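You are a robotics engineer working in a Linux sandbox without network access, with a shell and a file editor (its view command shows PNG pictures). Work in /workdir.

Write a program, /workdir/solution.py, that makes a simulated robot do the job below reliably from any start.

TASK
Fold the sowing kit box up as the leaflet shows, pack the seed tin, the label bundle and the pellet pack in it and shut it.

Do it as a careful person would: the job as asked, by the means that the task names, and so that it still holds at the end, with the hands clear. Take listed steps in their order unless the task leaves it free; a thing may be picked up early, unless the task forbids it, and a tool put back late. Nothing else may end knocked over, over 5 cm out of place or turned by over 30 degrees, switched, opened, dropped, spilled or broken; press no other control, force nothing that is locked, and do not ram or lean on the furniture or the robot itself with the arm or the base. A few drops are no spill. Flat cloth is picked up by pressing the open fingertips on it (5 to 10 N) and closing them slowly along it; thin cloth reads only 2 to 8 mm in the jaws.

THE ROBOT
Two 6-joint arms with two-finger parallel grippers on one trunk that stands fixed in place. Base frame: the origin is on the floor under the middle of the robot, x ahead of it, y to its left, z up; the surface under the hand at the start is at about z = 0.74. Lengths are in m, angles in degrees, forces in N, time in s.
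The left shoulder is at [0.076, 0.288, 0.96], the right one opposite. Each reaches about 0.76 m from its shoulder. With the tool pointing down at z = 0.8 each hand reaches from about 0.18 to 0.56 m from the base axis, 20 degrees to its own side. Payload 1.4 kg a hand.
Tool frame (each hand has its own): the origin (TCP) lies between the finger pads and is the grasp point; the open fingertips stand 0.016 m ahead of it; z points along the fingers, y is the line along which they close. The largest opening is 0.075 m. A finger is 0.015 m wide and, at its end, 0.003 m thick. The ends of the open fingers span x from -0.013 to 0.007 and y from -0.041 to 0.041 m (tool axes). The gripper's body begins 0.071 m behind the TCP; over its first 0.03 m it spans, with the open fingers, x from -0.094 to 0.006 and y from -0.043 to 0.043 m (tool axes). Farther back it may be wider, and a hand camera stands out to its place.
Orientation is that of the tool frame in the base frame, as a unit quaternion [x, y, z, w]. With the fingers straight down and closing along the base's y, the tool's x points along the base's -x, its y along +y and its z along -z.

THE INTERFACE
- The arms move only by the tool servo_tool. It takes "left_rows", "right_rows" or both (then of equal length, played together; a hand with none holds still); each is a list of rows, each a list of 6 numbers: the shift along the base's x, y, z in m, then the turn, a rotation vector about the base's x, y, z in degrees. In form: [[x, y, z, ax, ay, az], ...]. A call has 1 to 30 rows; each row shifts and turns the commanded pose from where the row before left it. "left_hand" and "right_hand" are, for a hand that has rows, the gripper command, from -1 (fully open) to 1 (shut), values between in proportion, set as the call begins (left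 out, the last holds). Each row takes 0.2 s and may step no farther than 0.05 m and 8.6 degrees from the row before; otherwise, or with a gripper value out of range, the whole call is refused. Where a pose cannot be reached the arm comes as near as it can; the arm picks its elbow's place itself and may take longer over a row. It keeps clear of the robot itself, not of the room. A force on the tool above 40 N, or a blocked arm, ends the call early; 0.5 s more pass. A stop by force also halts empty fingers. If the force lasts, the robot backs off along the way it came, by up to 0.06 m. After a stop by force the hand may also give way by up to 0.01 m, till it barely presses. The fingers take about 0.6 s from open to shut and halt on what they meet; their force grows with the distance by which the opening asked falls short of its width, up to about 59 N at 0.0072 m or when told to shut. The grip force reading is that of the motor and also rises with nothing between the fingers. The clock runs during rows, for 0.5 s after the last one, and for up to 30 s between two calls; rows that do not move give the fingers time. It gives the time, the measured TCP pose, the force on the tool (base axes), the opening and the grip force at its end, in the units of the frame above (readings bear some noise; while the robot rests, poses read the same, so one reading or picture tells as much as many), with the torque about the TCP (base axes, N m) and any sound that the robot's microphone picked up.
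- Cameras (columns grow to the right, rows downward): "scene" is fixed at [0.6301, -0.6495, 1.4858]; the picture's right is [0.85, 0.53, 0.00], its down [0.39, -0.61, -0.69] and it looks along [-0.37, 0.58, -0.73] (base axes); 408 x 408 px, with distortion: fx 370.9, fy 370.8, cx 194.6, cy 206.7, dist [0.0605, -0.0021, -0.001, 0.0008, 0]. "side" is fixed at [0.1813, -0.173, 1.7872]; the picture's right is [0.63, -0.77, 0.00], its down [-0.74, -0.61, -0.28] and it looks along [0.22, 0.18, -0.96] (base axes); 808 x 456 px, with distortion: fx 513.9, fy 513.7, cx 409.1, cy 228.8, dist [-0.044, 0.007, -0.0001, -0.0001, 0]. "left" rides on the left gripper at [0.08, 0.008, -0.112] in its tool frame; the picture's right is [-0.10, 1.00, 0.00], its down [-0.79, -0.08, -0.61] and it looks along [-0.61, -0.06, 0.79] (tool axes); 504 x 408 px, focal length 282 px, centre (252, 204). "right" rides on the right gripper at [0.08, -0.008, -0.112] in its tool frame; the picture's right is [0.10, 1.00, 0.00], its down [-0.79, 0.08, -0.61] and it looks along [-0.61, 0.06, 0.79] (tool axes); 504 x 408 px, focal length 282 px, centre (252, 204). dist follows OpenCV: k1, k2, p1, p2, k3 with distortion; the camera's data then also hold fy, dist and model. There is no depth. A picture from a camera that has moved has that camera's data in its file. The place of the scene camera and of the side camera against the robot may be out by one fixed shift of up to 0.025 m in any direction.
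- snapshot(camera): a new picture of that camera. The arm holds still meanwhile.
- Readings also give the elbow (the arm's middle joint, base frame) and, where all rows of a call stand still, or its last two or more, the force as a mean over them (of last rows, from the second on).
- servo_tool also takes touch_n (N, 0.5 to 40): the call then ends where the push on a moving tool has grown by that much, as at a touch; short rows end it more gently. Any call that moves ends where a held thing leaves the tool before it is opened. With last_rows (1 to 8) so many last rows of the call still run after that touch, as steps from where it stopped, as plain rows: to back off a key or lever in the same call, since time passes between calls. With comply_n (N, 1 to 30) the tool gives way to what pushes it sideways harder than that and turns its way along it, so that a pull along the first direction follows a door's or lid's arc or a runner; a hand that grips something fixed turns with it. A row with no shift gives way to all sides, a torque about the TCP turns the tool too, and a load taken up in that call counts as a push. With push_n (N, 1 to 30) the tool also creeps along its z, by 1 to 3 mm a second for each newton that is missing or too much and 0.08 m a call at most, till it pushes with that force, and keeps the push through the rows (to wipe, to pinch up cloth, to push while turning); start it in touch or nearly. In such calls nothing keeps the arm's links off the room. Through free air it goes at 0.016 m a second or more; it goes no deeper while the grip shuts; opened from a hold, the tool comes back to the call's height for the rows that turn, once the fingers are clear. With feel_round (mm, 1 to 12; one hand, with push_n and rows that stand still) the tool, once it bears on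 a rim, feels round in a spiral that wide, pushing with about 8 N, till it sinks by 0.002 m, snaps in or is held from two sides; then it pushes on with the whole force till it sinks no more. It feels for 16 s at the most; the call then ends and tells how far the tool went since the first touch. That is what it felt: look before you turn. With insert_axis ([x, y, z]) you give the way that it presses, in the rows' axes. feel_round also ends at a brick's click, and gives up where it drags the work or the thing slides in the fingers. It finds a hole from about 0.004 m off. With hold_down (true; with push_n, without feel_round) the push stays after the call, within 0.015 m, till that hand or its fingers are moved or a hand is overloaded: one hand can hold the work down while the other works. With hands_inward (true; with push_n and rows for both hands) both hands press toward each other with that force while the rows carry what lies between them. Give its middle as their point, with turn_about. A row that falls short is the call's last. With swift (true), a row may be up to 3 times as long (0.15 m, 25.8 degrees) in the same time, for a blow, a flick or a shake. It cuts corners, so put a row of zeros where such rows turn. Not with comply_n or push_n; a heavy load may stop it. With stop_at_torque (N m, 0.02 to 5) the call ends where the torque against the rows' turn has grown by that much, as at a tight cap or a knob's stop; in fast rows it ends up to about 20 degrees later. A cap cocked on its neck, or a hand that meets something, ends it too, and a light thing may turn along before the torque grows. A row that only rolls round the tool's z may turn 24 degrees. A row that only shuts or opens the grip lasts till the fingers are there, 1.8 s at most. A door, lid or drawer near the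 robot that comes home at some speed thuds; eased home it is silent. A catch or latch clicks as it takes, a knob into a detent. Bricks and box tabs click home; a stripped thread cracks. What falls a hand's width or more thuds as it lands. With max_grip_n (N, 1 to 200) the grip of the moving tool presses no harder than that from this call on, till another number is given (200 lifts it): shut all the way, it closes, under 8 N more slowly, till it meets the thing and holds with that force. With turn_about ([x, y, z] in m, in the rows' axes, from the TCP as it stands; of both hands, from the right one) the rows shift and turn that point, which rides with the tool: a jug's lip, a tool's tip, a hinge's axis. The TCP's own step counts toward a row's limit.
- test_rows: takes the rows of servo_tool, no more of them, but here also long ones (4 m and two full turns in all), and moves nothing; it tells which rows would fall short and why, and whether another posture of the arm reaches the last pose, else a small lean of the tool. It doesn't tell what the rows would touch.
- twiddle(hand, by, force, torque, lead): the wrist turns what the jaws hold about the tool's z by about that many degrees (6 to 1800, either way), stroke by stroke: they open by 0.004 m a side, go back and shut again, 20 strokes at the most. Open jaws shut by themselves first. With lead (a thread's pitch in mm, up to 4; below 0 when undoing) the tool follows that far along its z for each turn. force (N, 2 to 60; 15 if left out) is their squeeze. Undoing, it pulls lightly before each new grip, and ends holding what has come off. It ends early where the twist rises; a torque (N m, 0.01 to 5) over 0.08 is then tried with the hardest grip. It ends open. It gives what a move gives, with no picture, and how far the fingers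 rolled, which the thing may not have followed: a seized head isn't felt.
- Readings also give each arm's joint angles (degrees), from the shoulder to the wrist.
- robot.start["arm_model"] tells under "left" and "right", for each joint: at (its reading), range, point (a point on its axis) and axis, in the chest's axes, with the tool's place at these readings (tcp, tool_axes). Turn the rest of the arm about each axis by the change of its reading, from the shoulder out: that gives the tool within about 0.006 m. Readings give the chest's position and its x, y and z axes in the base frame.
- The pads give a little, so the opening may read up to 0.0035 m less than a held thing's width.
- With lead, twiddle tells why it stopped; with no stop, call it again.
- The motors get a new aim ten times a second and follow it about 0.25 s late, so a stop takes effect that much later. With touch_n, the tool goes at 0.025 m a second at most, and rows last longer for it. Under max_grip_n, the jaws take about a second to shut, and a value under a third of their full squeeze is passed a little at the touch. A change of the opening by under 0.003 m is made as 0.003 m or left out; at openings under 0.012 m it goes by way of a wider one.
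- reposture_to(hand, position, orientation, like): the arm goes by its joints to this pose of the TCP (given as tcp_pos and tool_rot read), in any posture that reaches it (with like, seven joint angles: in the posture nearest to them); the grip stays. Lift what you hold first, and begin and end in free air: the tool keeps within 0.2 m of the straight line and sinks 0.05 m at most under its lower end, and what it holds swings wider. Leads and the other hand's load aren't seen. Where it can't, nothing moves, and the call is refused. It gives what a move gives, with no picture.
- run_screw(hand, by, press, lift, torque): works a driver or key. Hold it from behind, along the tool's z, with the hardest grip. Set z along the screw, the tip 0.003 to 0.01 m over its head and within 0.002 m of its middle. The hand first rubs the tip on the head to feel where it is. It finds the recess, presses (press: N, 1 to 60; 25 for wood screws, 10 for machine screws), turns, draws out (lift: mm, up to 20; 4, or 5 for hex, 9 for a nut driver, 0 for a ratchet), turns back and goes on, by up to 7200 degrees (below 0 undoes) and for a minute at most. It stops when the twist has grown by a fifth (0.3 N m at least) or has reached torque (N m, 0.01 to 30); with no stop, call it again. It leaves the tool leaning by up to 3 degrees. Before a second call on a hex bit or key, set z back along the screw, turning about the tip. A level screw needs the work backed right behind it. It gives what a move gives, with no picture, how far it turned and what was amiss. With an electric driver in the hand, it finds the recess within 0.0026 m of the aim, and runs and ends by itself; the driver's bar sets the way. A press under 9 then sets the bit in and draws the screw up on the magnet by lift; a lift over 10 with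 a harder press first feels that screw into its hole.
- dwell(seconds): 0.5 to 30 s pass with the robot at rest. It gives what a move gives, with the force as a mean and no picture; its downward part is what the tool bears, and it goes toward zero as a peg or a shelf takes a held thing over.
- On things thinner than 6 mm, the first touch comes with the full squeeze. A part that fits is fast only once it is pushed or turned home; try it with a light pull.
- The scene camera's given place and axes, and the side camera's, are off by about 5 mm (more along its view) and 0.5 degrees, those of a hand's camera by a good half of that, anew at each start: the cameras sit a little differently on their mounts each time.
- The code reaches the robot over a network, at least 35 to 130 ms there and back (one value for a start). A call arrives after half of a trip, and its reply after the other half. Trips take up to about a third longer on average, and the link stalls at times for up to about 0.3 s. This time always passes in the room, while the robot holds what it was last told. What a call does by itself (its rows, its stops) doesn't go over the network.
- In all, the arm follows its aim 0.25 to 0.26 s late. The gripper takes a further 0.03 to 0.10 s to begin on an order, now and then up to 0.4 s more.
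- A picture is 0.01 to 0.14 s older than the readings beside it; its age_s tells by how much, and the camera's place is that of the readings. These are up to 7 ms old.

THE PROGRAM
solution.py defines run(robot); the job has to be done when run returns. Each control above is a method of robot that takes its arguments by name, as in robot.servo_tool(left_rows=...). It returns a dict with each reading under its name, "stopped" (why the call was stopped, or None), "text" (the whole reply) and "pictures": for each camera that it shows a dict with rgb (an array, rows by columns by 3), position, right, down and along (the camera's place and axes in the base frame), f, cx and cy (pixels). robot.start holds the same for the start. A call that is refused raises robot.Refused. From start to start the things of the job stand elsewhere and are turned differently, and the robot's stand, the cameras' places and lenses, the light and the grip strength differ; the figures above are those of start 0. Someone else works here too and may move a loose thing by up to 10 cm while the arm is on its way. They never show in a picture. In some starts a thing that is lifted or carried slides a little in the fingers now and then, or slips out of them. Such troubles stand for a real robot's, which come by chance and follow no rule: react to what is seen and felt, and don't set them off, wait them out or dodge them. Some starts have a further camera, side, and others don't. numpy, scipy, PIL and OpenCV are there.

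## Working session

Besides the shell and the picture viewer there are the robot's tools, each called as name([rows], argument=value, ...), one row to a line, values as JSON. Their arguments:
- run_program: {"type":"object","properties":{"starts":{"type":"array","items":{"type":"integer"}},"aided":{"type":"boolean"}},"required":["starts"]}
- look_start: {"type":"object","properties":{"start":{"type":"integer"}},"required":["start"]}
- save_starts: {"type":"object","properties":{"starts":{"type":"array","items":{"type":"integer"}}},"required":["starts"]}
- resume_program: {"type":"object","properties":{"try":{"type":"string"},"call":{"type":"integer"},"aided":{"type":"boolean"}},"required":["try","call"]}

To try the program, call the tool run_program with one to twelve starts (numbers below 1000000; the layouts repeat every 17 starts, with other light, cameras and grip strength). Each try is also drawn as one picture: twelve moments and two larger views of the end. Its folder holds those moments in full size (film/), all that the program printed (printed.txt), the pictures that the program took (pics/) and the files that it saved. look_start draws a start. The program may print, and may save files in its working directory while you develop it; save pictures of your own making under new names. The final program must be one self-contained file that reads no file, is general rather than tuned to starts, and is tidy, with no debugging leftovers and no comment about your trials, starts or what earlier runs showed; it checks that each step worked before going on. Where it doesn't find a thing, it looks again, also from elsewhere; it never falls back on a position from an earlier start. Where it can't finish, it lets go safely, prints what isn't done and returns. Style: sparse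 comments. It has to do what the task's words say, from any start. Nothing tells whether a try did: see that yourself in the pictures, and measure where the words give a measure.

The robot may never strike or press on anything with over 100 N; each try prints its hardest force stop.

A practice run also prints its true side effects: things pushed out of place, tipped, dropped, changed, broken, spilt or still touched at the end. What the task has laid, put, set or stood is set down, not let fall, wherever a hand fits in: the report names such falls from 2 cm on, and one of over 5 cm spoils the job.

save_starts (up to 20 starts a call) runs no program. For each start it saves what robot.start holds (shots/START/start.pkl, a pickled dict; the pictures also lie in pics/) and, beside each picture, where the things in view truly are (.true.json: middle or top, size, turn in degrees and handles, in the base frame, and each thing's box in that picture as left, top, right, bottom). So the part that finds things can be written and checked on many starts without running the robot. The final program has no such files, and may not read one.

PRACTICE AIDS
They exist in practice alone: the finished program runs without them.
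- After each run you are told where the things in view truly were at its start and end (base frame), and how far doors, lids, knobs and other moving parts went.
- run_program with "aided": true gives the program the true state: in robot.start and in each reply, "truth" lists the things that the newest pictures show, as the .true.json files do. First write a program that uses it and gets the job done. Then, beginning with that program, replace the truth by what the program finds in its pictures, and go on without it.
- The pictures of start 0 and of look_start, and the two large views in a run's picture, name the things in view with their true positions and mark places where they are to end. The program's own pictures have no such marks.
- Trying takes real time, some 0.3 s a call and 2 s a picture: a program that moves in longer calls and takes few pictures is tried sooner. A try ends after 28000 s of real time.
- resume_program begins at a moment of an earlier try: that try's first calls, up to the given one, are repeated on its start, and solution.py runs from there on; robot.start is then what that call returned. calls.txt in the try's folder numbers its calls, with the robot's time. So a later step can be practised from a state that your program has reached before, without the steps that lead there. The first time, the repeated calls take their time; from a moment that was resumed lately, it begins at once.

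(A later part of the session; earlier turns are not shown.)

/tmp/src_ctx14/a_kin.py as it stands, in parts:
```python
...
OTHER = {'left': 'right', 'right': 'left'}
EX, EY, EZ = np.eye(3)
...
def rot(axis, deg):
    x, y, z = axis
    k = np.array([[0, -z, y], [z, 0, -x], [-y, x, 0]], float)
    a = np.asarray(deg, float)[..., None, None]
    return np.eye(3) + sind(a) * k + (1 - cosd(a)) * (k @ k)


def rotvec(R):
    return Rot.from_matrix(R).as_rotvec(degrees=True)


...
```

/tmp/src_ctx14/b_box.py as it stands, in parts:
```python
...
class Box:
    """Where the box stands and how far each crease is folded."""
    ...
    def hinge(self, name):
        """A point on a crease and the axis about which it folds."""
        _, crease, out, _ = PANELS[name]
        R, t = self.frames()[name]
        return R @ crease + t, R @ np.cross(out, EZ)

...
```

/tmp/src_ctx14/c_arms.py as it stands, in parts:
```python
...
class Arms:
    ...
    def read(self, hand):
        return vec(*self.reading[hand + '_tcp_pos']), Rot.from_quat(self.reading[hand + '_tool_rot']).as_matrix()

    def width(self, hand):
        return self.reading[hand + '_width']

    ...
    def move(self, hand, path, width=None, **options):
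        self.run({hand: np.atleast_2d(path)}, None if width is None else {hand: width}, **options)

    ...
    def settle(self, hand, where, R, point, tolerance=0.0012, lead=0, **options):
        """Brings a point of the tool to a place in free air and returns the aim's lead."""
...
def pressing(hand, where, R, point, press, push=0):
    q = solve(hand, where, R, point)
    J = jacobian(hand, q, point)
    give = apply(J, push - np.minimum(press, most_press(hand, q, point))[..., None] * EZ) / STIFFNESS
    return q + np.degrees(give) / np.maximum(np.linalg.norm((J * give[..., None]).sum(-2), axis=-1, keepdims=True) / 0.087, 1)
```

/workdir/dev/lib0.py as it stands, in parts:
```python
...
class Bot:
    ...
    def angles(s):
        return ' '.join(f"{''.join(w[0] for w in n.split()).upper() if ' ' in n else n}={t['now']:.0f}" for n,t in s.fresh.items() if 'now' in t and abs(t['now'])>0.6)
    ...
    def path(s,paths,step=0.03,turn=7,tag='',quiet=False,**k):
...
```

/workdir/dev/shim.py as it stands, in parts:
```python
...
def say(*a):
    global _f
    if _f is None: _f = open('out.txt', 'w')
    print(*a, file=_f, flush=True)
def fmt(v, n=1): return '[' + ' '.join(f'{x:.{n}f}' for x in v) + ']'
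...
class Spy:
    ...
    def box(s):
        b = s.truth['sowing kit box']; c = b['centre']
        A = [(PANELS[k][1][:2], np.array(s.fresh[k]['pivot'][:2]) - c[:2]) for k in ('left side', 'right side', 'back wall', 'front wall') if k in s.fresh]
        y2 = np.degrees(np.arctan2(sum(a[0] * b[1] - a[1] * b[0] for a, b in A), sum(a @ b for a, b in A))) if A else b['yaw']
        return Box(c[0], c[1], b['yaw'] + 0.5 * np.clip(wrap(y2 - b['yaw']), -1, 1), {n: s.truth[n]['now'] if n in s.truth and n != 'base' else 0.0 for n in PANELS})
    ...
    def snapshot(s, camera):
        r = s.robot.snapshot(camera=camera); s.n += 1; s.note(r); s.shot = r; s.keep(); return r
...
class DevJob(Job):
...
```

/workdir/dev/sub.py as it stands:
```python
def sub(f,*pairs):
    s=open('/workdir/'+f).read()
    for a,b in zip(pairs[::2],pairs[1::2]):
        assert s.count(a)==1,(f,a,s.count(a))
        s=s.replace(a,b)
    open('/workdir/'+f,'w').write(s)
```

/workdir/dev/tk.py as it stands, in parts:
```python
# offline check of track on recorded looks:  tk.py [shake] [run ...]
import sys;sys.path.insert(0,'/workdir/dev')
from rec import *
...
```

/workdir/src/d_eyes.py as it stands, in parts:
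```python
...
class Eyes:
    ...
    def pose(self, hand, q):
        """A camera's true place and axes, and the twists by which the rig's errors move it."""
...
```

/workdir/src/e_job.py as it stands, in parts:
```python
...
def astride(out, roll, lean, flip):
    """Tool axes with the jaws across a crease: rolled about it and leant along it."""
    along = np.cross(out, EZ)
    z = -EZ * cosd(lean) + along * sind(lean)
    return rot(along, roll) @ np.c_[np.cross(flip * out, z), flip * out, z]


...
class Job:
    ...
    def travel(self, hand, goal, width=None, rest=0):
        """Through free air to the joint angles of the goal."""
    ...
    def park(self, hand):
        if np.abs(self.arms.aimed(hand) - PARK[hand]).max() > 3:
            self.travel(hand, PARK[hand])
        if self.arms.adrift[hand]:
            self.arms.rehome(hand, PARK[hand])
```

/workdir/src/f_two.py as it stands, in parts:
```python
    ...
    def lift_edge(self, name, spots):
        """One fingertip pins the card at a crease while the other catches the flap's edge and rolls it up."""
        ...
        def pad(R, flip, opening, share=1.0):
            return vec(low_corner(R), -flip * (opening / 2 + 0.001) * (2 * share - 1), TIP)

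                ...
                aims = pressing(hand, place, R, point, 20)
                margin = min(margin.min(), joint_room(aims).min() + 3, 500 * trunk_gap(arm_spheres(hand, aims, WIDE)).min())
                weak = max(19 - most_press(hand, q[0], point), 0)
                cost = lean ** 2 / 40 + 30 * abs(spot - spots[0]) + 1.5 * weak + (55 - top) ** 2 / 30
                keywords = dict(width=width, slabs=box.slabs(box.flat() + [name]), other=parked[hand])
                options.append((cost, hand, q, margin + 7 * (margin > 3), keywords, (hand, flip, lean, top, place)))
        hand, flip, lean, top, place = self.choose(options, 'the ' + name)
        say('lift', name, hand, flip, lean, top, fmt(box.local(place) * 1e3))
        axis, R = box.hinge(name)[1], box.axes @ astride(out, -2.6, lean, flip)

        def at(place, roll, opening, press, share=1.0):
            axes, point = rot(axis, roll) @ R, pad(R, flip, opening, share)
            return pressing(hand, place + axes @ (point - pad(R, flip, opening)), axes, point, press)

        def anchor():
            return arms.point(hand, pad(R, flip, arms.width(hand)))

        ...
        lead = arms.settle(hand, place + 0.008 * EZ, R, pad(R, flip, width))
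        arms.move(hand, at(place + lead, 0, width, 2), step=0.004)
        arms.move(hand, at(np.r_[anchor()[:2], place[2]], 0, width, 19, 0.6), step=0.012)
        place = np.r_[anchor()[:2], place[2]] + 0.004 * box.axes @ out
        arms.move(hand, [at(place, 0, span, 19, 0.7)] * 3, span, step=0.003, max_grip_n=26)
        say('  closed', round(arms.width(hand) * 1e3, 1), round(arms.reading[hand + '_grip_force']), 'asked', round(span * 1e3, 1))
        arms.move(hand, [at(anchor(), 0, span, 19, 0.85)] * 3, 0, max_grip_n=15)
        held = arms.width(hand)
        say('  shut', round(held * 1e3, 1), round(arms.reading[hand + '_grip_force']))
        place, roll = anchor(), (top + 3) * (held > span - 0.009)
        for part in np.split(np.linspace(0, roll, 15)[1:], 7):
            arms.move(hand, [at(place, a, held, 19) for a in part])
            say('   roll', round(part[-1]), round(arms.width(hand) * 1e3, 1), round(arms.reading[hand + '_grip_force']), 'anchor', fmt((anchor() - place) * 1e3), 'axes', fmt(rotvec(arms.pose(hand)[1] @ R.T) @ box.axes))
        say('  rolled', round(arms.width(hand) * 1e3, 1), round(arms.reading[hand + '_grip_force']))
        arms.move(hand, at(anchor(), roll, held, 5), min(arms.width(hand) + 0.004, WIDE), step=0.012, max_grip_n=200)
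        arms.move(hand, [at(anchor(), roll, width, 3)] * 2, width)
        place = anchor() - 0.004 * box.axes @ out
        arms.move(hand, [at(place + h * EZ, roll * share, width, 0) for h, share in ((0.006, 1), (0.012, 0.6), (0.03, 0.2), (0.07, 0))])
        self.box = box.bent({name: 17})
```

resume_program(try="081_start6", call=497, aided=true)

```text
start 6: the program ran to its end; ended at 968 s after 47 calls; force stops 0; side effects: none; picture: runs/082_start6/film.png
truly, at the start (base frame, m): sowing kit box middle [0.45, 0.149, 0.741], turned -21.0 degrees; seed tin middle [0.719, -0.104, 0.75], turned 8.0 degrees; sowing kit box inside top [0.451, 0.15, 0.743], turned -21.0 degrees; label bundle middle [0.641, -0.238, 0.749], turned 179.0 degrees; pellet pack middle [0.483, -0.146, 0.75], turned -46.0 degrees; sowing kit box left front ear middle [0.315, 0.09, 0.741], turned to -0.0 degrees (shut 90.0, open 0.0); sowing kit box left side middle [0.351, 0.186, 0.741], turned to -0.0 degrees (shut 90.0, open 0.0); sowing kit box front wall middle [0.415, 0.054, 0.741], turned to -0.0 degrees (shut 90.0, open 0.0); sowing kit box inner wall middle [0.396, 0.003, 0.741], turned to 0.0 degrees (shut 90.0, open 0.0); sowing kit box wall top middle [0.405, 0.029, 0.741], turned to -0.0 degrees (shut 90.0, open 0.0); sowing kit box left back ear middle [0.387, 0.279, 0.741], turned to 0.0 degrees (shut 90.0, open 0.0); sowing kit box right front ear middle [0.513, 0.016, 0.741], turned to -0.0 degrees (shut 90.0, open 0.0); sowing kit box back wall middle [0.486, 0.243, 0.741], turned to -0.0 degrees (shut 90.0, open 0.0); sowing kit box right side middle [0.549, 0.111, 0.741], turned to -0.0 degrees (shut 90.0, open 0.0); sowing kit box left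 lid wing middle [0.431, 0.369, 0.741], turned to 0.0 degrees (shut 90.0, open 0.0); sowing kit box right back ear middle [0.584, 0.205, 0.741], turned to 0.0 degrees (shut 90.0, open 0.0)
truly, at the end (base frame, m): sowing kit box middle [0.371, -0.045, 0.741], turned 0.0 degrees; seed tin middle [0.719, -0.104, 0.75], turned 8.0 degrees; sowing kit box inside top [0.371, -0.044, 0.743], turned 0.0 degrees; label bundle middle [0.641, -0.238, 0.749], turned 179.0 degrees; pellet pack middle [0.418, -0.299, 0.75], turned 0.0 degrees; sowing kit box right back ear middle [0.424, 0.024, 0.765], turned to 99.4 degrees (shut 90.0, open 0.0); sowing kit box right side middle [0.451, -0.045, 0.766], turned to 91.6 degrees (shut 90.0, open 0.0); sowing kit box left back ear middle [0.316, 0.024, 0.765], turned to 97.7 degrees (shut 90.0, open 0.0); sowing kit box wall top middle [0.371, -0.119, 0.79], turned to 80.9 degrees (shut 90.0, open 0.0); sowing kit box lid flap middle [0.369, 0.242, 0.742], turned to 0.4 degrees (shut 90.0, open 0.0); sowing kit box back wall middle [0.37, 0.055, 0.741], turned to -0.0 degrees (shut 90.0, open 0.0); sowing kit box left side middle [0.29, -0.046, 0.766], turned to 91.6 degrees (shut 90.0, open 0.0); sowing kit box inner wall middle [0.371, -0.115, 0.767], turned to 98.1 degrees (shut 90.0, open 0.0); sowing kit box right front ear middle [0.423, -0.118, 0.765], turned to 89.6 degrees (shut 90.0, open 0.0); sowing kit box front wall middle [0.371, -0.122, 0.766], turned to 89.5 degrees (shut 90.0, open 0.0); sowing kit box lid middle [0.37, 0.151, 0.741], turned to 0.0 degrees (shut 90.0, open 0.0)
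truly, parts that move: sowing kit box left front ear turns from 90 (shut) to 0 (open) degrees: -0 at the start, -74.5 to 161.3 on the way, 89.6 at the end; sowing kit box left side turns from 90 (shut) to 0 (open) degrees: -0 at the start, -0 to 161.5 on the way, 91.6 at the end; sowing kit box front wall turns from 90 (shut) to 0 (open) degrees: -0 at the start, -3.3 to 90.6 on the way, 89.5 at the end; sowing kit box inner wall turns from 90 (shut) to 0 (open) degrees: 0 at the start, 0 to 110.4 on the way, 98.1 at the end; sowing kit box wall top turns from 90 (shut) to 0 (open) degrees: -0 at the start, -0.6 to 98.1 on the way, 80.9 at the end; sowing kit box left back ear turns from 90 (shut) to 0 (open) degrees: 0 at the start, -74.9 to 163.3 on the way, 97.7 at the end; sowing kit box right front ear turns from 90 (shut) to 0 (open) degrees: -0 at the start, -76.3 to 151.9 on the way, 89.6 at the end; sowing kit box back wall turns from 90 (shut) to 0 (open) degrees: -0 at the start, -1.2 to 4.5 on the way, -0 at the end
```

```bash
cd /workdir; ./seg 082 503 540 | grep -E "^#.* L\[|closed|shut|roll|^lift" | cut -c1-100 | head -44
```

```text
#503 L[102 208 4] w55 f[0 1 -5]
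#504 L[100 209 2] w55 f[-1 1 -23]
#505 L[98 209 3] w38 f[-1 0 -23] RLW=2 box 364 -48 0.1
  closed 38.5 16 asked 35.7
#506 L[98 209 3] w38 f[0 1 -23]
  shut 38.5 16
#507 L[90 210 4] w24 f[4 1 -23] RLW=1 box 365 -48 0.0
   roll 7 23.8 0 anchor [0.8 0.4 -0.1] axes [-0.1 -8.6 -0.2]
#508 L[81 210 3] w7 f[4 1 -22]  box 366 -48 0.0
   roll 15 6.8 0 anchor [1.8 0.9 -0.6] axes [-0.0 -14.2 -0.1]
#509 L[76 210 2] w0 f[4 0 -25]  box 367 -48 0.0
   roll 22 0.0 2 anchor [1.5 1.1 -1.2] axes [-0.2 -21.1 -0.3]
#510 L[77 210 2] w0 f[4 1 -19]
   roll 29 0.0 3 anchor [1.9 1.1 -0.8] axes [-0.1 -28.7 -0.5]
#511 L[77 211 2] w0 f[4 0 -18]
   roll 36 0.0 2 anchor [1.8 1.2 -1.0] axes [-0.5 -35.9 -0.3]
#512 L[76 211 2] w0 f[0 0 -11]
   roll 44 0.0 2 anchor [1.6 1.4 -1.1] axes [-0.9 -43.2 -0.6]
#513 L[76 211 2] w0 f[0 1 -11]
   roll 51 0.0 3 anchor [1.3 1.2 -1.6] axes [-1.4 -50.6 -0.8]
  rolled 0.0 3
#514 L[79 210 6] w4 f[2 1 -4]
#515 L[97 210 27] w56 f[0 0 -4]
#516 L[100 213 68] w56 f[3 -1 -1]  box 367 -47 0.1
#517 L[-3 296 216] w0 f[-1 0 0]  box 367 -47 0.2
lift right lid wing left 1 0 48 [74.0 186.0 3.0]
#522 L[100 190 58] w56 f[4 -2 0]  box 367 -47 0.1
#523 L[102 190 7] w56 f[0 0 0]
#524 L[102 188 8] w56 f[-1 -1 0]
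#525 L[103 187 10] w56 f[0 -1 0]
#526 L[104 186 10] w56 f[1 0 0]
#527 L[105 186 4] w56 f[0 -1 -3]
#528 L[103 187 2] w56 f[-2 2 -23]
#529 L[97 186 3] w36 f[0 0 -23] RLW=2 box 367 -47 0.4
  closed 36.5 7 asked 35.7
#530 L[97 186 3] w36 f[1 1 -23] RLW=3
  shut 36.4 16
#531 L[98 186 5] w36 f[-1 2 -24] RLW=9
   roll 7 35.6 13 anchor [0.8 0.0 0.1] axes [-1.0 -9.4 -0.2]
#532 L[90 187 5] w20 f[3 -1 -24] RLW=0 box 368 -47 0.2
   roll 15 20.0 0 anchor [2.1 0.5 -0.5] axes [-0.2 -16.0 -0.4]
#533 L[80 187 2] w0 f[5 2 -24]  box 370 -46 0.1
   roll 22 0.0 7 anchor [4.2 1.2 -0.8] axes [-0.1 -21.6 -0.3]
#534 L[80 187 2] w0 f[4 1 -19]
```

```bash
cd /workdir; python - <<'E'
import sys;sys.path.insert(0,'/workdir/dev')
from sub import sub
s=open('src/f_two.py').read()
a=s.index("        for part in np.split(np.linspace(0, roll, 15)");b=s.index("        say('  rolled'")
s=s[:a]+"""        roll = min(roll, X['top'])
        arms.move(hand, [at(place, a, held, X['press'], pull=X['pull']) for a in np.r_[0, 0, np.linspace(0, roll, int(roll / 3.7) + 1)]], max_grip_n=X['grip'])
        X['got'] = arms.width(hand) - held, self.spy.box().angles[name]
"""+s[b:]
s=s.replace("def at(place, roll, opening, press, share=1.0):","def at(place, roll, opening, press, share=1.0, pull=0):").replace("axes, point, press)\n\n        def anchor","axes, point, press, -pull * box.axes @ out)\n\n        def anchor")
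open('src/f_two.py','w').write(s)
E
cat > dev/t16.py <<'E'
X={}
def run(robot):
    j=DevJob(robot);j.spy.verbose=False
    for grip,pull,press in [(15,0,19),(22,0,19),(15,5,19),(22,5,19),(28,5,24),(11,5,19)]*2:
        X.update(grip=grip,pull=pull,press=press,top=15)
        j.attempt=1
        j.lift_edge('right lid wing',[-0.013,0.012]);j.spy.snapshot('left');b=j.spy.box()
        say('RES',grip,pull,press,round(X['got'][0]*1e3,1),round(X['got'][1]),'rest',round(b.angles['right lid wing']),round(b.x*1e3));j.box=Box(b.x+0.001,b.y-0.001,b.yaw,b.angles)
E
./mk dev/t16.py - 081_start6:497 081_start3:607
```

```text
(no output)
```

resume_program(try="081_start6", call=497, aided=true)

```text
start 6: the program ran to its end; ended at 1108 s after 169 calls; force stops 0; side effects: none; picture: runs/083_start6/film.png
truly, at the start (base frame, m): sowing kit box middle [0.45, 0.149, 0.741], turned -21.0 degrees; seed tin middle [0.719, -0.104, 0.75], turned 8.0 degrees; sowing kit box inside top [0.451, 0.15, 0.743], turned -21.0 degrees; label bundle middle [0.641, -0.238, 0.749], turned 179.0 degrees; pellet pack middle [0.483, -0.146, 0.75], turned -46.0 degrees; sowing kit box left front ear middle [0.315, 0.09, 0.741], turned to -0.0 degrees (shut 90.0, open 0.0); sowing kit box left side middle [0.351, 0.186, 0.741], turned to -0.0 degrees (shut 90.0, open 0.0); sowing kit box front wall middle [0.415, 0.054, 0.741], turned to -0.0 degrees (shut 90.0, open 0.0); sowing kit box inner wall middle [0.396, 0.003, 0.741], turned to 0.0 degrees (shut 90.0, open 0.0); sowing kit box wall top middle [0.405, 0.029, 0.741], turned to -0.0 degrees (shut 90.0, open 0.0); sowing kit box left back ear middle [0.387, 0.279, 0.741], turned to 0.0 degrees (shut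 90.0, open 0.0); sowing kit box right front ear middle [0.513, 0.016, 0.741], turned to -0.0 degrees (shut 90.0, open 0.0); sowing kit box back wall middle [0.486, 0.243, 0.741], turned to -0.0 degrees (shut 90.0, open 0.0); sowing kit box right side middle [0.549, 0.111, 0.741], turned to -0.0 degrees (shut 90.0, open 0.0); sowing kit box left lid wing middle [0.431, 0.369, 0.741], turned to 0.0 degrees (shut 90.0, open 0.0); sowing kit box right back ear middle [0.584, 0.205, 0.741], turned to 0.0 degrees (shut 90.0, open 0.0)
truly, at the end (base frame, m): sowing kit box middle [0.373, -0.026, 0.741], turned 3.0 degrees; seed tin middle [0.719, -0.104, 0.75], turned 8.0 degrees; sowing kit box inside top [0.373, -0.024, 0.743], turned 3.0 degrees; label bundle middle [0.641, -0.238, 0.749], turned 179.0 degrees; pellet pack middle [0.418, -0.299, 0.75], turned 0.0 degrees; sowing kit box right lid wing middle [0.457, 0.178, 0.742], turned to 2.4 degrees (shut 90.0, open 0.0); sowing kit box lid middle [0.362, 0.17, 0.741], turned to -0.0 degrees (shut 90.0, open 0.0); sowing kit box lid flap middle [0.357, 0.261, 0.742], turned to 0.6 degrees (shut 90.0, open 0.0); sowing kit box right back ear middle [0.423, 0.046, 0.765], turned to 99.2 degrees (shut 90.0, open 0.0); sowing kit box back wall middle [0.367, 0.075, 0.741], turned to -0.0 degrees (shut 90.0, open 0.0); sowing kit box left lid wing middle [0.268, 0.168, 0.747], turned to 16.7 degrees (shut 90.0, open 0.0); sowing kit box left back ear middle [0.315, 0.041, 0.765], turned to 97.4 degrees (shut 90.0, open 0.0); sowing kit box right side middle [0.453, -0.022, 0.766], turned to 91.5 degrees (shut 90.0, open 0.0); sowing kit box left side middle [0.292, -0.03, 0.766], turned to 91.5 degrees (shut 90.0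, open 0.0); leaflet middle [0.771, 0.244, 0.873], turned -105.0 degrees; sowing kit box inner wall middle [0.376, -0.095, 0.767], turned to 98.1 degrees (shut 90.0, open 0.0)
truly, parts that move: sowing kit box left front ear turns from 90 (shut) to 0 (open) degrees: -0 at the start, -0 to -0 on the way, -0 at the end; sowing kit box left side turns from 90 (shut) to 0 (open) degrees: -0 at the start, -0 to 91.6 on the way, 91.5 at the end; sowing kit box front wall turns from 90 (shut) to 0 (open) degrees: -0 at the start, -0 to 89.5 on the way, 89.5 at the end; sowing kit box inner wall turns from 90 (shut) to 0 (open) degrees: 0 at the start, 0 to 98.2 on the way, 98.1 at the end; sowing kit box wall top turns from 90 (shut) to 0 (open) degrees: -0 at the start, -0 to 80.9 on the way, 80.9 at the end; sowing kit box left back ear turns from 90 (shut) to 0 (open) degrees: 0 at the start, 0 to 97.8 on the way, 97.4 at the end; sowing kit box right front ear turns from 90 (shut) to 0 (open) degrees: -0 at the start, -0 to -0 on the way, -0 at the end; sowing kit box back wall turns from 90 (shut) to 0 (open) degrees: -0 at the start, -0.3 to -0 on the way, -0 at the end
```

```bash
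cd /workdir; grep -E "RES|  shut|Error" runs/083*/out.txt | paste -sd' ' | sed 's/  shut/\n/g'; tail -3 runs/083*/printed.txt
```

```text
 38.5 15 RES 15 0 19 -15.3 1 rest 1 366 
 26.8 8 RES 22 0 19 -26.8 0 rest 0 367 
 35.3 10 RES 15 5 19 -18.0 0 rest 0 366 
 38.2 16 RES 22 5 19 -11.0 0 rest 0 366 
 37.6 11 RES 28 5 24 -37.6 0 rest 0 367 
 33.8 9 RES 11 5 19 -26.6 0 rest 0 367 
 29.0 13 RES 15 0 19 -29.0 0 rest 0 370 
 38.3 14 RES 22 0 19 -15.3 2 rest 1 371 
 37.1 17 RES 15 5 19 -0.2 17 rest 1 371 
 34.7 9 RES 22 5 19 -28.6 0 rest 1 371 
 38.3 14 RES 28 5 24 -2.8 18 rest 1 373 
 37.6 13 RES 11 5 19 -0.3 17 rest 2 373
```

```bash
cd /workdir; python - <<'E'
import sys;sys.path.insert(0,'/workdir/dev')
from sub import sub
sub('src/f_two.py',"astride(out, -2.6, lean, flip)","astride(out, X['first'], lean, flip)",
"round(arms.reading[hand + '_grip_force']))\n        place, roll","round(arms.reading[hand + '_grip_force']), 'roll', round(X['first'] + rotvec(arms.pose(hand)[1] @ R.T) @ axis, 1), fmt(rotvec(arms.pose(hand)[1] @ R.T) @ box.axes), 'z', round(anchor()[2] * 1e3 - 740, 1))\n        place, roll")
sub('dev/t16.py',"for grip,pull,press in [(15,0,19),(22,0,19),(15,5,19),(22,5,19),(28,5,24),(11,5,19)]*2:","for first,pull in [(-4.5,0),(-6.5,0),(-8.5,0),(-4.5,4),(-6.5,4),(-8.5,4)]*2:",
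"X.update(grip=grip,pull=pull,press=press,top=15)","X.update(grip=15,pull=pull,press=19,top=13-first,first=first)","say('RES',grip,pull,press,","say('RES',first,pull,")
E
./mk dev/t16.py - 081_start6:497 081_start3:607
```

```text
(no output)
```

resume_program(try="081_start6", call=497, aided=true)

```text
start 6: the program ran to its end; ended at 1112 s after 172 calls; force stops 0; side effects: none; picture: runs/084_start6/film.png
truly, at the start (base frame, m): sowing kit box middle [0.45, 0.149, 0.741], turned -21.0 degrees; seed tin middle [0.719, -0.104, 0.75], turned 8.0 degrees; sowing kit box inside top [0.451, 0.15, 0.743], turned -21.0 degrees; label bundle middle [0.641, -0.238, 0.749], turned 179.0 degrees; pellet pack middle [0.483, -0.146, 0.75], turned -46.0 degrees; sowing kit box left front ear middle [0.315, 0.09, 0.741], turned to -0.0 degrees (shut 90.0, open 0.0); sowing kit box left side middle [0.351, 0.186, 0.741], turned to -0.0 degrees (shut 90.0, open 0.0); sowing kit box front wall middle [0.415, 0.054, 0.741], turned to -0.0 degrees (shut 90.0, open 0.0); sowing kit box inner wall middle [0.396, 0.003, 0.741], turned to 0.0 degrees (shut 90.0, open 0.0); sowing kit box wall top middle [0.405, 0.029, 0.741], turned to -0.0 degrees (shut 90.0, open 0.0); sowing kit box left back ear middle [0.387, 0.279, 0.741], turned to 0.0 degrees (shut 90.0, open 0.0); sowing kit box right front ear middle [0.513, 0.016, 0.741], turned to -0.0 degrees (shut 90.0, open 0.0); sowing kit box back wall middle [0.486, 0.243, 0.741], turned to -0.0 degrees (shut 90.0, open 0.0); sowing kit box right side middle [0.549, 0.111, 0.741], turned to -0.0 degrees (shut 90.0, open 0.0); sowing kit box left lid wing middle [0.431, 0.369, 0.741], turned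 to 0.0 degrees (shut 90.0, open 0.0); sowing kit box right back ear middle [0.584, 0.205, 0.741], turned to 0.0 degrees (shut 90.0, open 0.0)
truly, at the end (base frame, m): sowing kit box middle [0.388, -0.027, 0.742], turned 0.0 degrees; seed tin middle [0.719, -0.104, 0.75], turned 8.0 degrees; sowing kit box inside top [0.388, -0.026, 0.743], turned 0.0 degrees; label bundle middle [0.641, -0.238, 0.749], turned 179.0 degrees; pellet pack middle [0.418, -0.299, 0.75], turned 0.0 degrees; sowing kit box right lid wing middle [0.482, 0.173, 0.743], turned to 5.1 degrees (shut 90.0, open 0.0); sowing kit box lid middle [0.386, 0.169, 0.741], turned to 0.0 degrees (shut 90.0, open 0.0); sowing kit box lid flap middle [0.386, 0.26, 0.742], turned to 0.4 degrees (shut 90.0, open 0.0); sowing kit box right back ear middle [0.441, 0.042, 0.765], turned to 99.2 degrees (shut 90.0, open 0.0); sowing kit box back wall middle [0.387, 0.074, 0.742], turned to -0.0 degrees (shut 90.0, open 0.0); sowing kit box left lid wing middle [0.292, 0.172, 0.747], turned to 16.7 degrees (shut 90.0, open 0.0); sowing kit box right side middle [0.468, -0.027, 0.766], turned to 91.5 degrees (shut 90.0, open 0.0); sowing kit box left back ear middle [0.333, 0.042, 0.765], turned to 97.4 degrees (shut 90.0, open 0.0); leaflet middle [0.771, 0.244, 0.873], turned -105.0 degrees; sowing kit box left side middle [0.307, -0.028, 0.766], turned to 91.5 degrees (shut 90.0, open 0.0); sowing kit box inner wall middle [0.388, -0.097, 0.767], turned to 98.1 degrees (shut 90.0, open 0.0)
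truly, parts that move: sowing kit box left front ear turns from 90 (shut) to 0 (open) degrees: -0 at the start, -0 to -0 on the way, -0 at the end; sowing kit box left side turns from 90 (shut) to 0 (open) degrees: -0 at the start, -0 to 91.6 on the way, 91.5 at the end; sowing kit box front wall turns from 90 (shut) to 0 (open) degrees: -0 at the start, -0 to 89.5 on the way, 89.5 at the end; sowing kit box inner wall turns from 90 (shut) to 0 (open) degrees: 0 at the start, 0 to 98.2 on the way, 98.1 at the end; sowing kit box wall top turns from 90 (shut) to 0 (open) degrees: -0 at the start, -0 to 80.9 on the way, 80.9 at the end; sowing kit box left back ear turns from 90 (shut) to 0 (open) degrees: 0 at the start, 0 to 97.8 on the way, 97.4 at the end; sowing kit box right front ear turns from 90 (shut) to 0 (open) degrees: -0 at the start, -0 to -0 on the way, -0 at the end; sowing kit box back wall turns from 90 (shut) to 0 (open) degrees: -0 at the start, -0.2 to -0 on the way, -0 at the end
```

```bash
cd /workdir; grep -E "RES|  shut|Error" runs/084*/out.txt | paste -sd' ' | sed 's/  shut/\n/g'; tail -3 runs/084*/printed.txt
```

```text
 40.0 17 roll -1.8 [-0.9 -2.7 -0.0] z 2.4 RES -4.5 0 -0.6 19 rest 3 365 
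 35.8 16 roll -3.9 [-0.6 -2.6 -0.2] z 2.8 RES -6.5 0 0.0 20 rest 3 363 
 27.2 9 roll -5.4 [-0.1 -3.1 -0.5] z 2.8 RES -8.5 0 -16.6 0 rest 3 370 
 38.0 15 roll -1.6 [-0.9 -2.9 -0.3] z 2.7 RES -4.5 4 -0.6 20 rest 4 369 
 37.1 10 roll -3.7 [-0.5 -2.8 -0.3] z 2.3 RES -6.5 4 -0.2 21 rest 5 370 
 28.6 14 roll -5.3 [-0.3 -3.2 -0.4] z 2.9 RES -8.5 4 -7.9 0 rest 4 375 
 37.4 12 roll -1.7 [-0.8 -2.8 -0.2] z 2.5 RES -4.5 0 -0.3 21 rest 5 374 
 37.1 12 roll -3.7 [-0.5 -2.8 -0.1] z 2.5 RES -6.5 0 0.0 20 rest 5 374 
 27.2 13 roll -5.2 [-0.3 -3.3 -0.4] z 3.0 RES -8.5 0 -22.3 1 rest 5 381 
 37.4 13 roll -2.1 [-1.3 -2.4 -0.2] z 2.6 RES -4.5 4 -0.3 21 rest 6 380 
 36.9 16 roll -3.6 [-0.8 -2.9 -0.2] z 2.8 RES -6.5 4 -0.2 20 rest 6 381 
 28.3 12 roll -5.1 [-0.3 -3.4 -0.5] z 2.8 RES -8.5 4 -26.0 1 rest 5 388
```

```bash
cd /workdir; python - <<'E'
s=open('src/f_two.py').read()
a=s.index("        axis, R = box.hinge(name)[1], box.axes @ astride(out, X['first']");b=s.index("        arms.move(hand, at(anchor(), roll, held, 5)")
s=s[:a]+"""        axis, level = box.hinge(name)[1], box.axes @ astride(out, -2.8, lean, flip)
        R = level

        def at(place, roll, opening, press, share=1.0):
            axes, point = rot(axis, roll) @ R, pad(R, flip, opening, share)
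            return pressing(hand, place + axes @ (point - pad(R, flip, opening)), axes, point, press)

        def anchor():
            return arms.point(hand, pad(R, flip, arms.width(hand)))

        self.park(OTHER[hand])
        self.travel(hand, at(place + 0.06 * EZ, 0, width, 0), width)
        lead = arms.settle(hand, place + 0.008 * EZ, R, pad(R, flip, width))
        arms.move(hand, at(place + lead, 0, width, 2), step=0.004)
        place = np.r_[anchor()[:2], place[2]]
        for _ in range(3):
            arms.move(hand, at(place, 0, width, 19, 0.7), step=0.012)
            askew = rotvec(arms.pose(hand)[1] @ level.T) @ axis
            say('  askew', round(askew, 1))
            if abs(askew) < 0.6:
                break
            R = rot(axis, -np.clip(askew, -2.5, 2.5)) @ R
        place = np.r_[anchor()[:2], place[2]] + 0.004 * box.axes @ out
        arms.move(hand, [at(place, 0, span, 19, 0.7)] * 3, span, step=0.003, max_grip_n=26)
        say('  closed', round(arms.width(hand) * 1e3, 1), round(arms.reading[hand + '_grip_force']), 'asked', round(span * 1e3, 1))
        arms.move(hand, [at(anchor(), 0, span, 19, 0.85)] * 3, 0, max_grip_n=15)
        held = arms.width(hand)
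        say('  shut', round(held * 1e3, 1), round(arms.reading[hand + '_grip_force']), 'askew', round(rotvec(arms.pose(hand)[1] @ level.T) @ axis, 1))
        place, roll = anchor(), (top + 3) * (held > span - 0.005)
        arms.move(hand, [at(place, a, held, 19) for a in np.linspace(0, roll, 14)[1:]])
        say('  rolled', round(arms.width(hand) * 1e3, 1), round(arms.reading[hand + '_grip_force']))
"""+s[b:]
open('src/f_two.py','w').write(s)
E
for s in 2 4 5 6; do W=400 ./ss 081_start$s | grep -A40 "STEP lift the lid 1" | grep -E "LOOK|STEP (shut|fold|lift)" | sed -E 's/cpu[0-9.]* //; s/ (FW|WT|IW|LS|RS|LFE|RFE|LBE|RBE|LLW|RLW)=[^ ]*//g; s/  ?(bundle|t pack|ed tin).*//; s/ t[0-9]+ / /' | awk '/STEP/{printf "%s %s %s: ", $2,$4,$NF; p=1; next} p{print; p=0}'; echo; done
```

```text
lift lid 1: LOOK #740 box 387 -40 -1.4 err 0.6 -0.6 -0.2 BW=19(-3) L=0(+3) LF=59
fold back 1: LOOK #773 box 387 -41 -1.5 err 0.7 -2.0 -0.3 BW=43(-4) L=0(+5) LF=57
shut lid 1: LOOK #886 box 382 -72 -1.9 err -0.0 -1.1 0.1 BW=50(-3) L=42(+3) LF=75(+3)
shut lid 2: LOOK #937 box 386 -51 -0.8 err -1.4 0.8 0.0 BW=50(+28) L=52(-33) LF=40(+21)
shut lid 3: LOOK #970 box 388 -64 -1.6 err -0.6 0.8 0.2 BW=50(+38) L=52(-45) LF=37(+16)
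shut lid 4: LOOK #1006 box 388 -72 -2.2 err 0.2 1.1 -0.1 BW=52(-2) L=54(+4) LF=-7(+70)

lift lid 1: LOOK #707 box 364 -34 0.2 err 1.0 1.5 0.2 BW=19(-3) L=-0(+3) LF=58 MISSING seed tin
fold back 1: LOOK #741 box 364 -37 0.1 err 1.2 -0.8 0.1 BW=43(-6) L=0(+7) LF=55 MISSING seed tin
shut lid 1: LOOK #883 box 351 -32 -0.8 err -0.1 1.5 0.2 BW=88 L=95(-8) LF=85(+30)

lift lid 1: LOOK #1108 box 375 -29 2.3 err 0.4 0.6 0.4 BW=17 LF=58
fold back 1: LOOK #1138 box 375 -32 2.3 err -0.3 -1.7 0.2 BW=37(-6) L=0(+7) LF=57(+2)
shut lid 1: LOOK #1240 box 375 -31 2.3 err 0.1 -0.9 0.2 BW=37(-6) L=0(+7) LF=57
shut lid 2: LOOK #1278 box 373 -32 2.8 err 0.6 -0.3 -0.2 BW=88 L=94(-6) LF=86(+28)

lift lid 1: LOOK #740 box 368 -32 -1.3 err -0.4 -1.2 0.6 BW=17 LF=58 MISSING seed tin
fold back 1: LOOK #771 box 368 -33 -1.3 err 0.2 -2.4 0.5 BW=38(-4) L=0(+4) LF=58(+2) MISSING seed tin
shut lid 1: LOOK #945 box 365 -22 -0.5 err -1.4 -0.0 0.2 BW=88 L=94(-7) LF=85(+30)
```

```bash
cd /workdir; wc -l src/*.py dev/shim.py; cat mk; ls runs | tail -20; cp -r src /tmp/src_ctx15
```

```text
   180 src/a_kin.py
   184 src/b_box.py
   135 src/c_arms.py
   423 src/d_eyes.py
   127 src/e_job.py
   428 src/f_two.py
   202 src/g_lid.py
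   191 src/h_items.py
    92 src/i_look.py
   144 src/j_main.py
   148 dev/shim.py
  2254 total
#!/bin/bash
# mk 'python options' [start|-] [run:call ...]
export OMP_NUM_THREADS=1 OPENBLAS_NUM_THREADS=1
cd /workdir; python - "${@:3}" > /tmp/state.py <<'P'
import sys,glob,pickle,zlib
B=[]
for a in sys.argv[1:]:
    run,n=a.split(':'); b=None
    f=open(glob.glob(f'runs/{run}*/states.pkl')[0],'rb')
    try:
        while True:
            d=pickle.load(f)
            if d['n']==int(n): b=d
    except EOFError: pass
    assert b; B.append(b)
print('\nSTATE_BYTES =',repr(zlib.compress(pickle.dumps(B)) if B else None))
P
cat src/*.py /tmp/state.py dev/shim.py > solution.py
if [ -f "$1" ]; then cat "$1" >> solution.py; else echo "$1" >> solution.py; fi
if [ "$2" != "-" ]; then python dev/dry.py ${2:-0}; else python -m py_compile solution.py; fi
077_start10
077_start13
077_start16
077_start7
077_start8
078_start0
079_start10
080_start7
081_start1
081_start11
081_start12
081_start2
081_start3
081_start4
081_start5
081_start6
081_start9
082_start6
083_start6
084_start6
```

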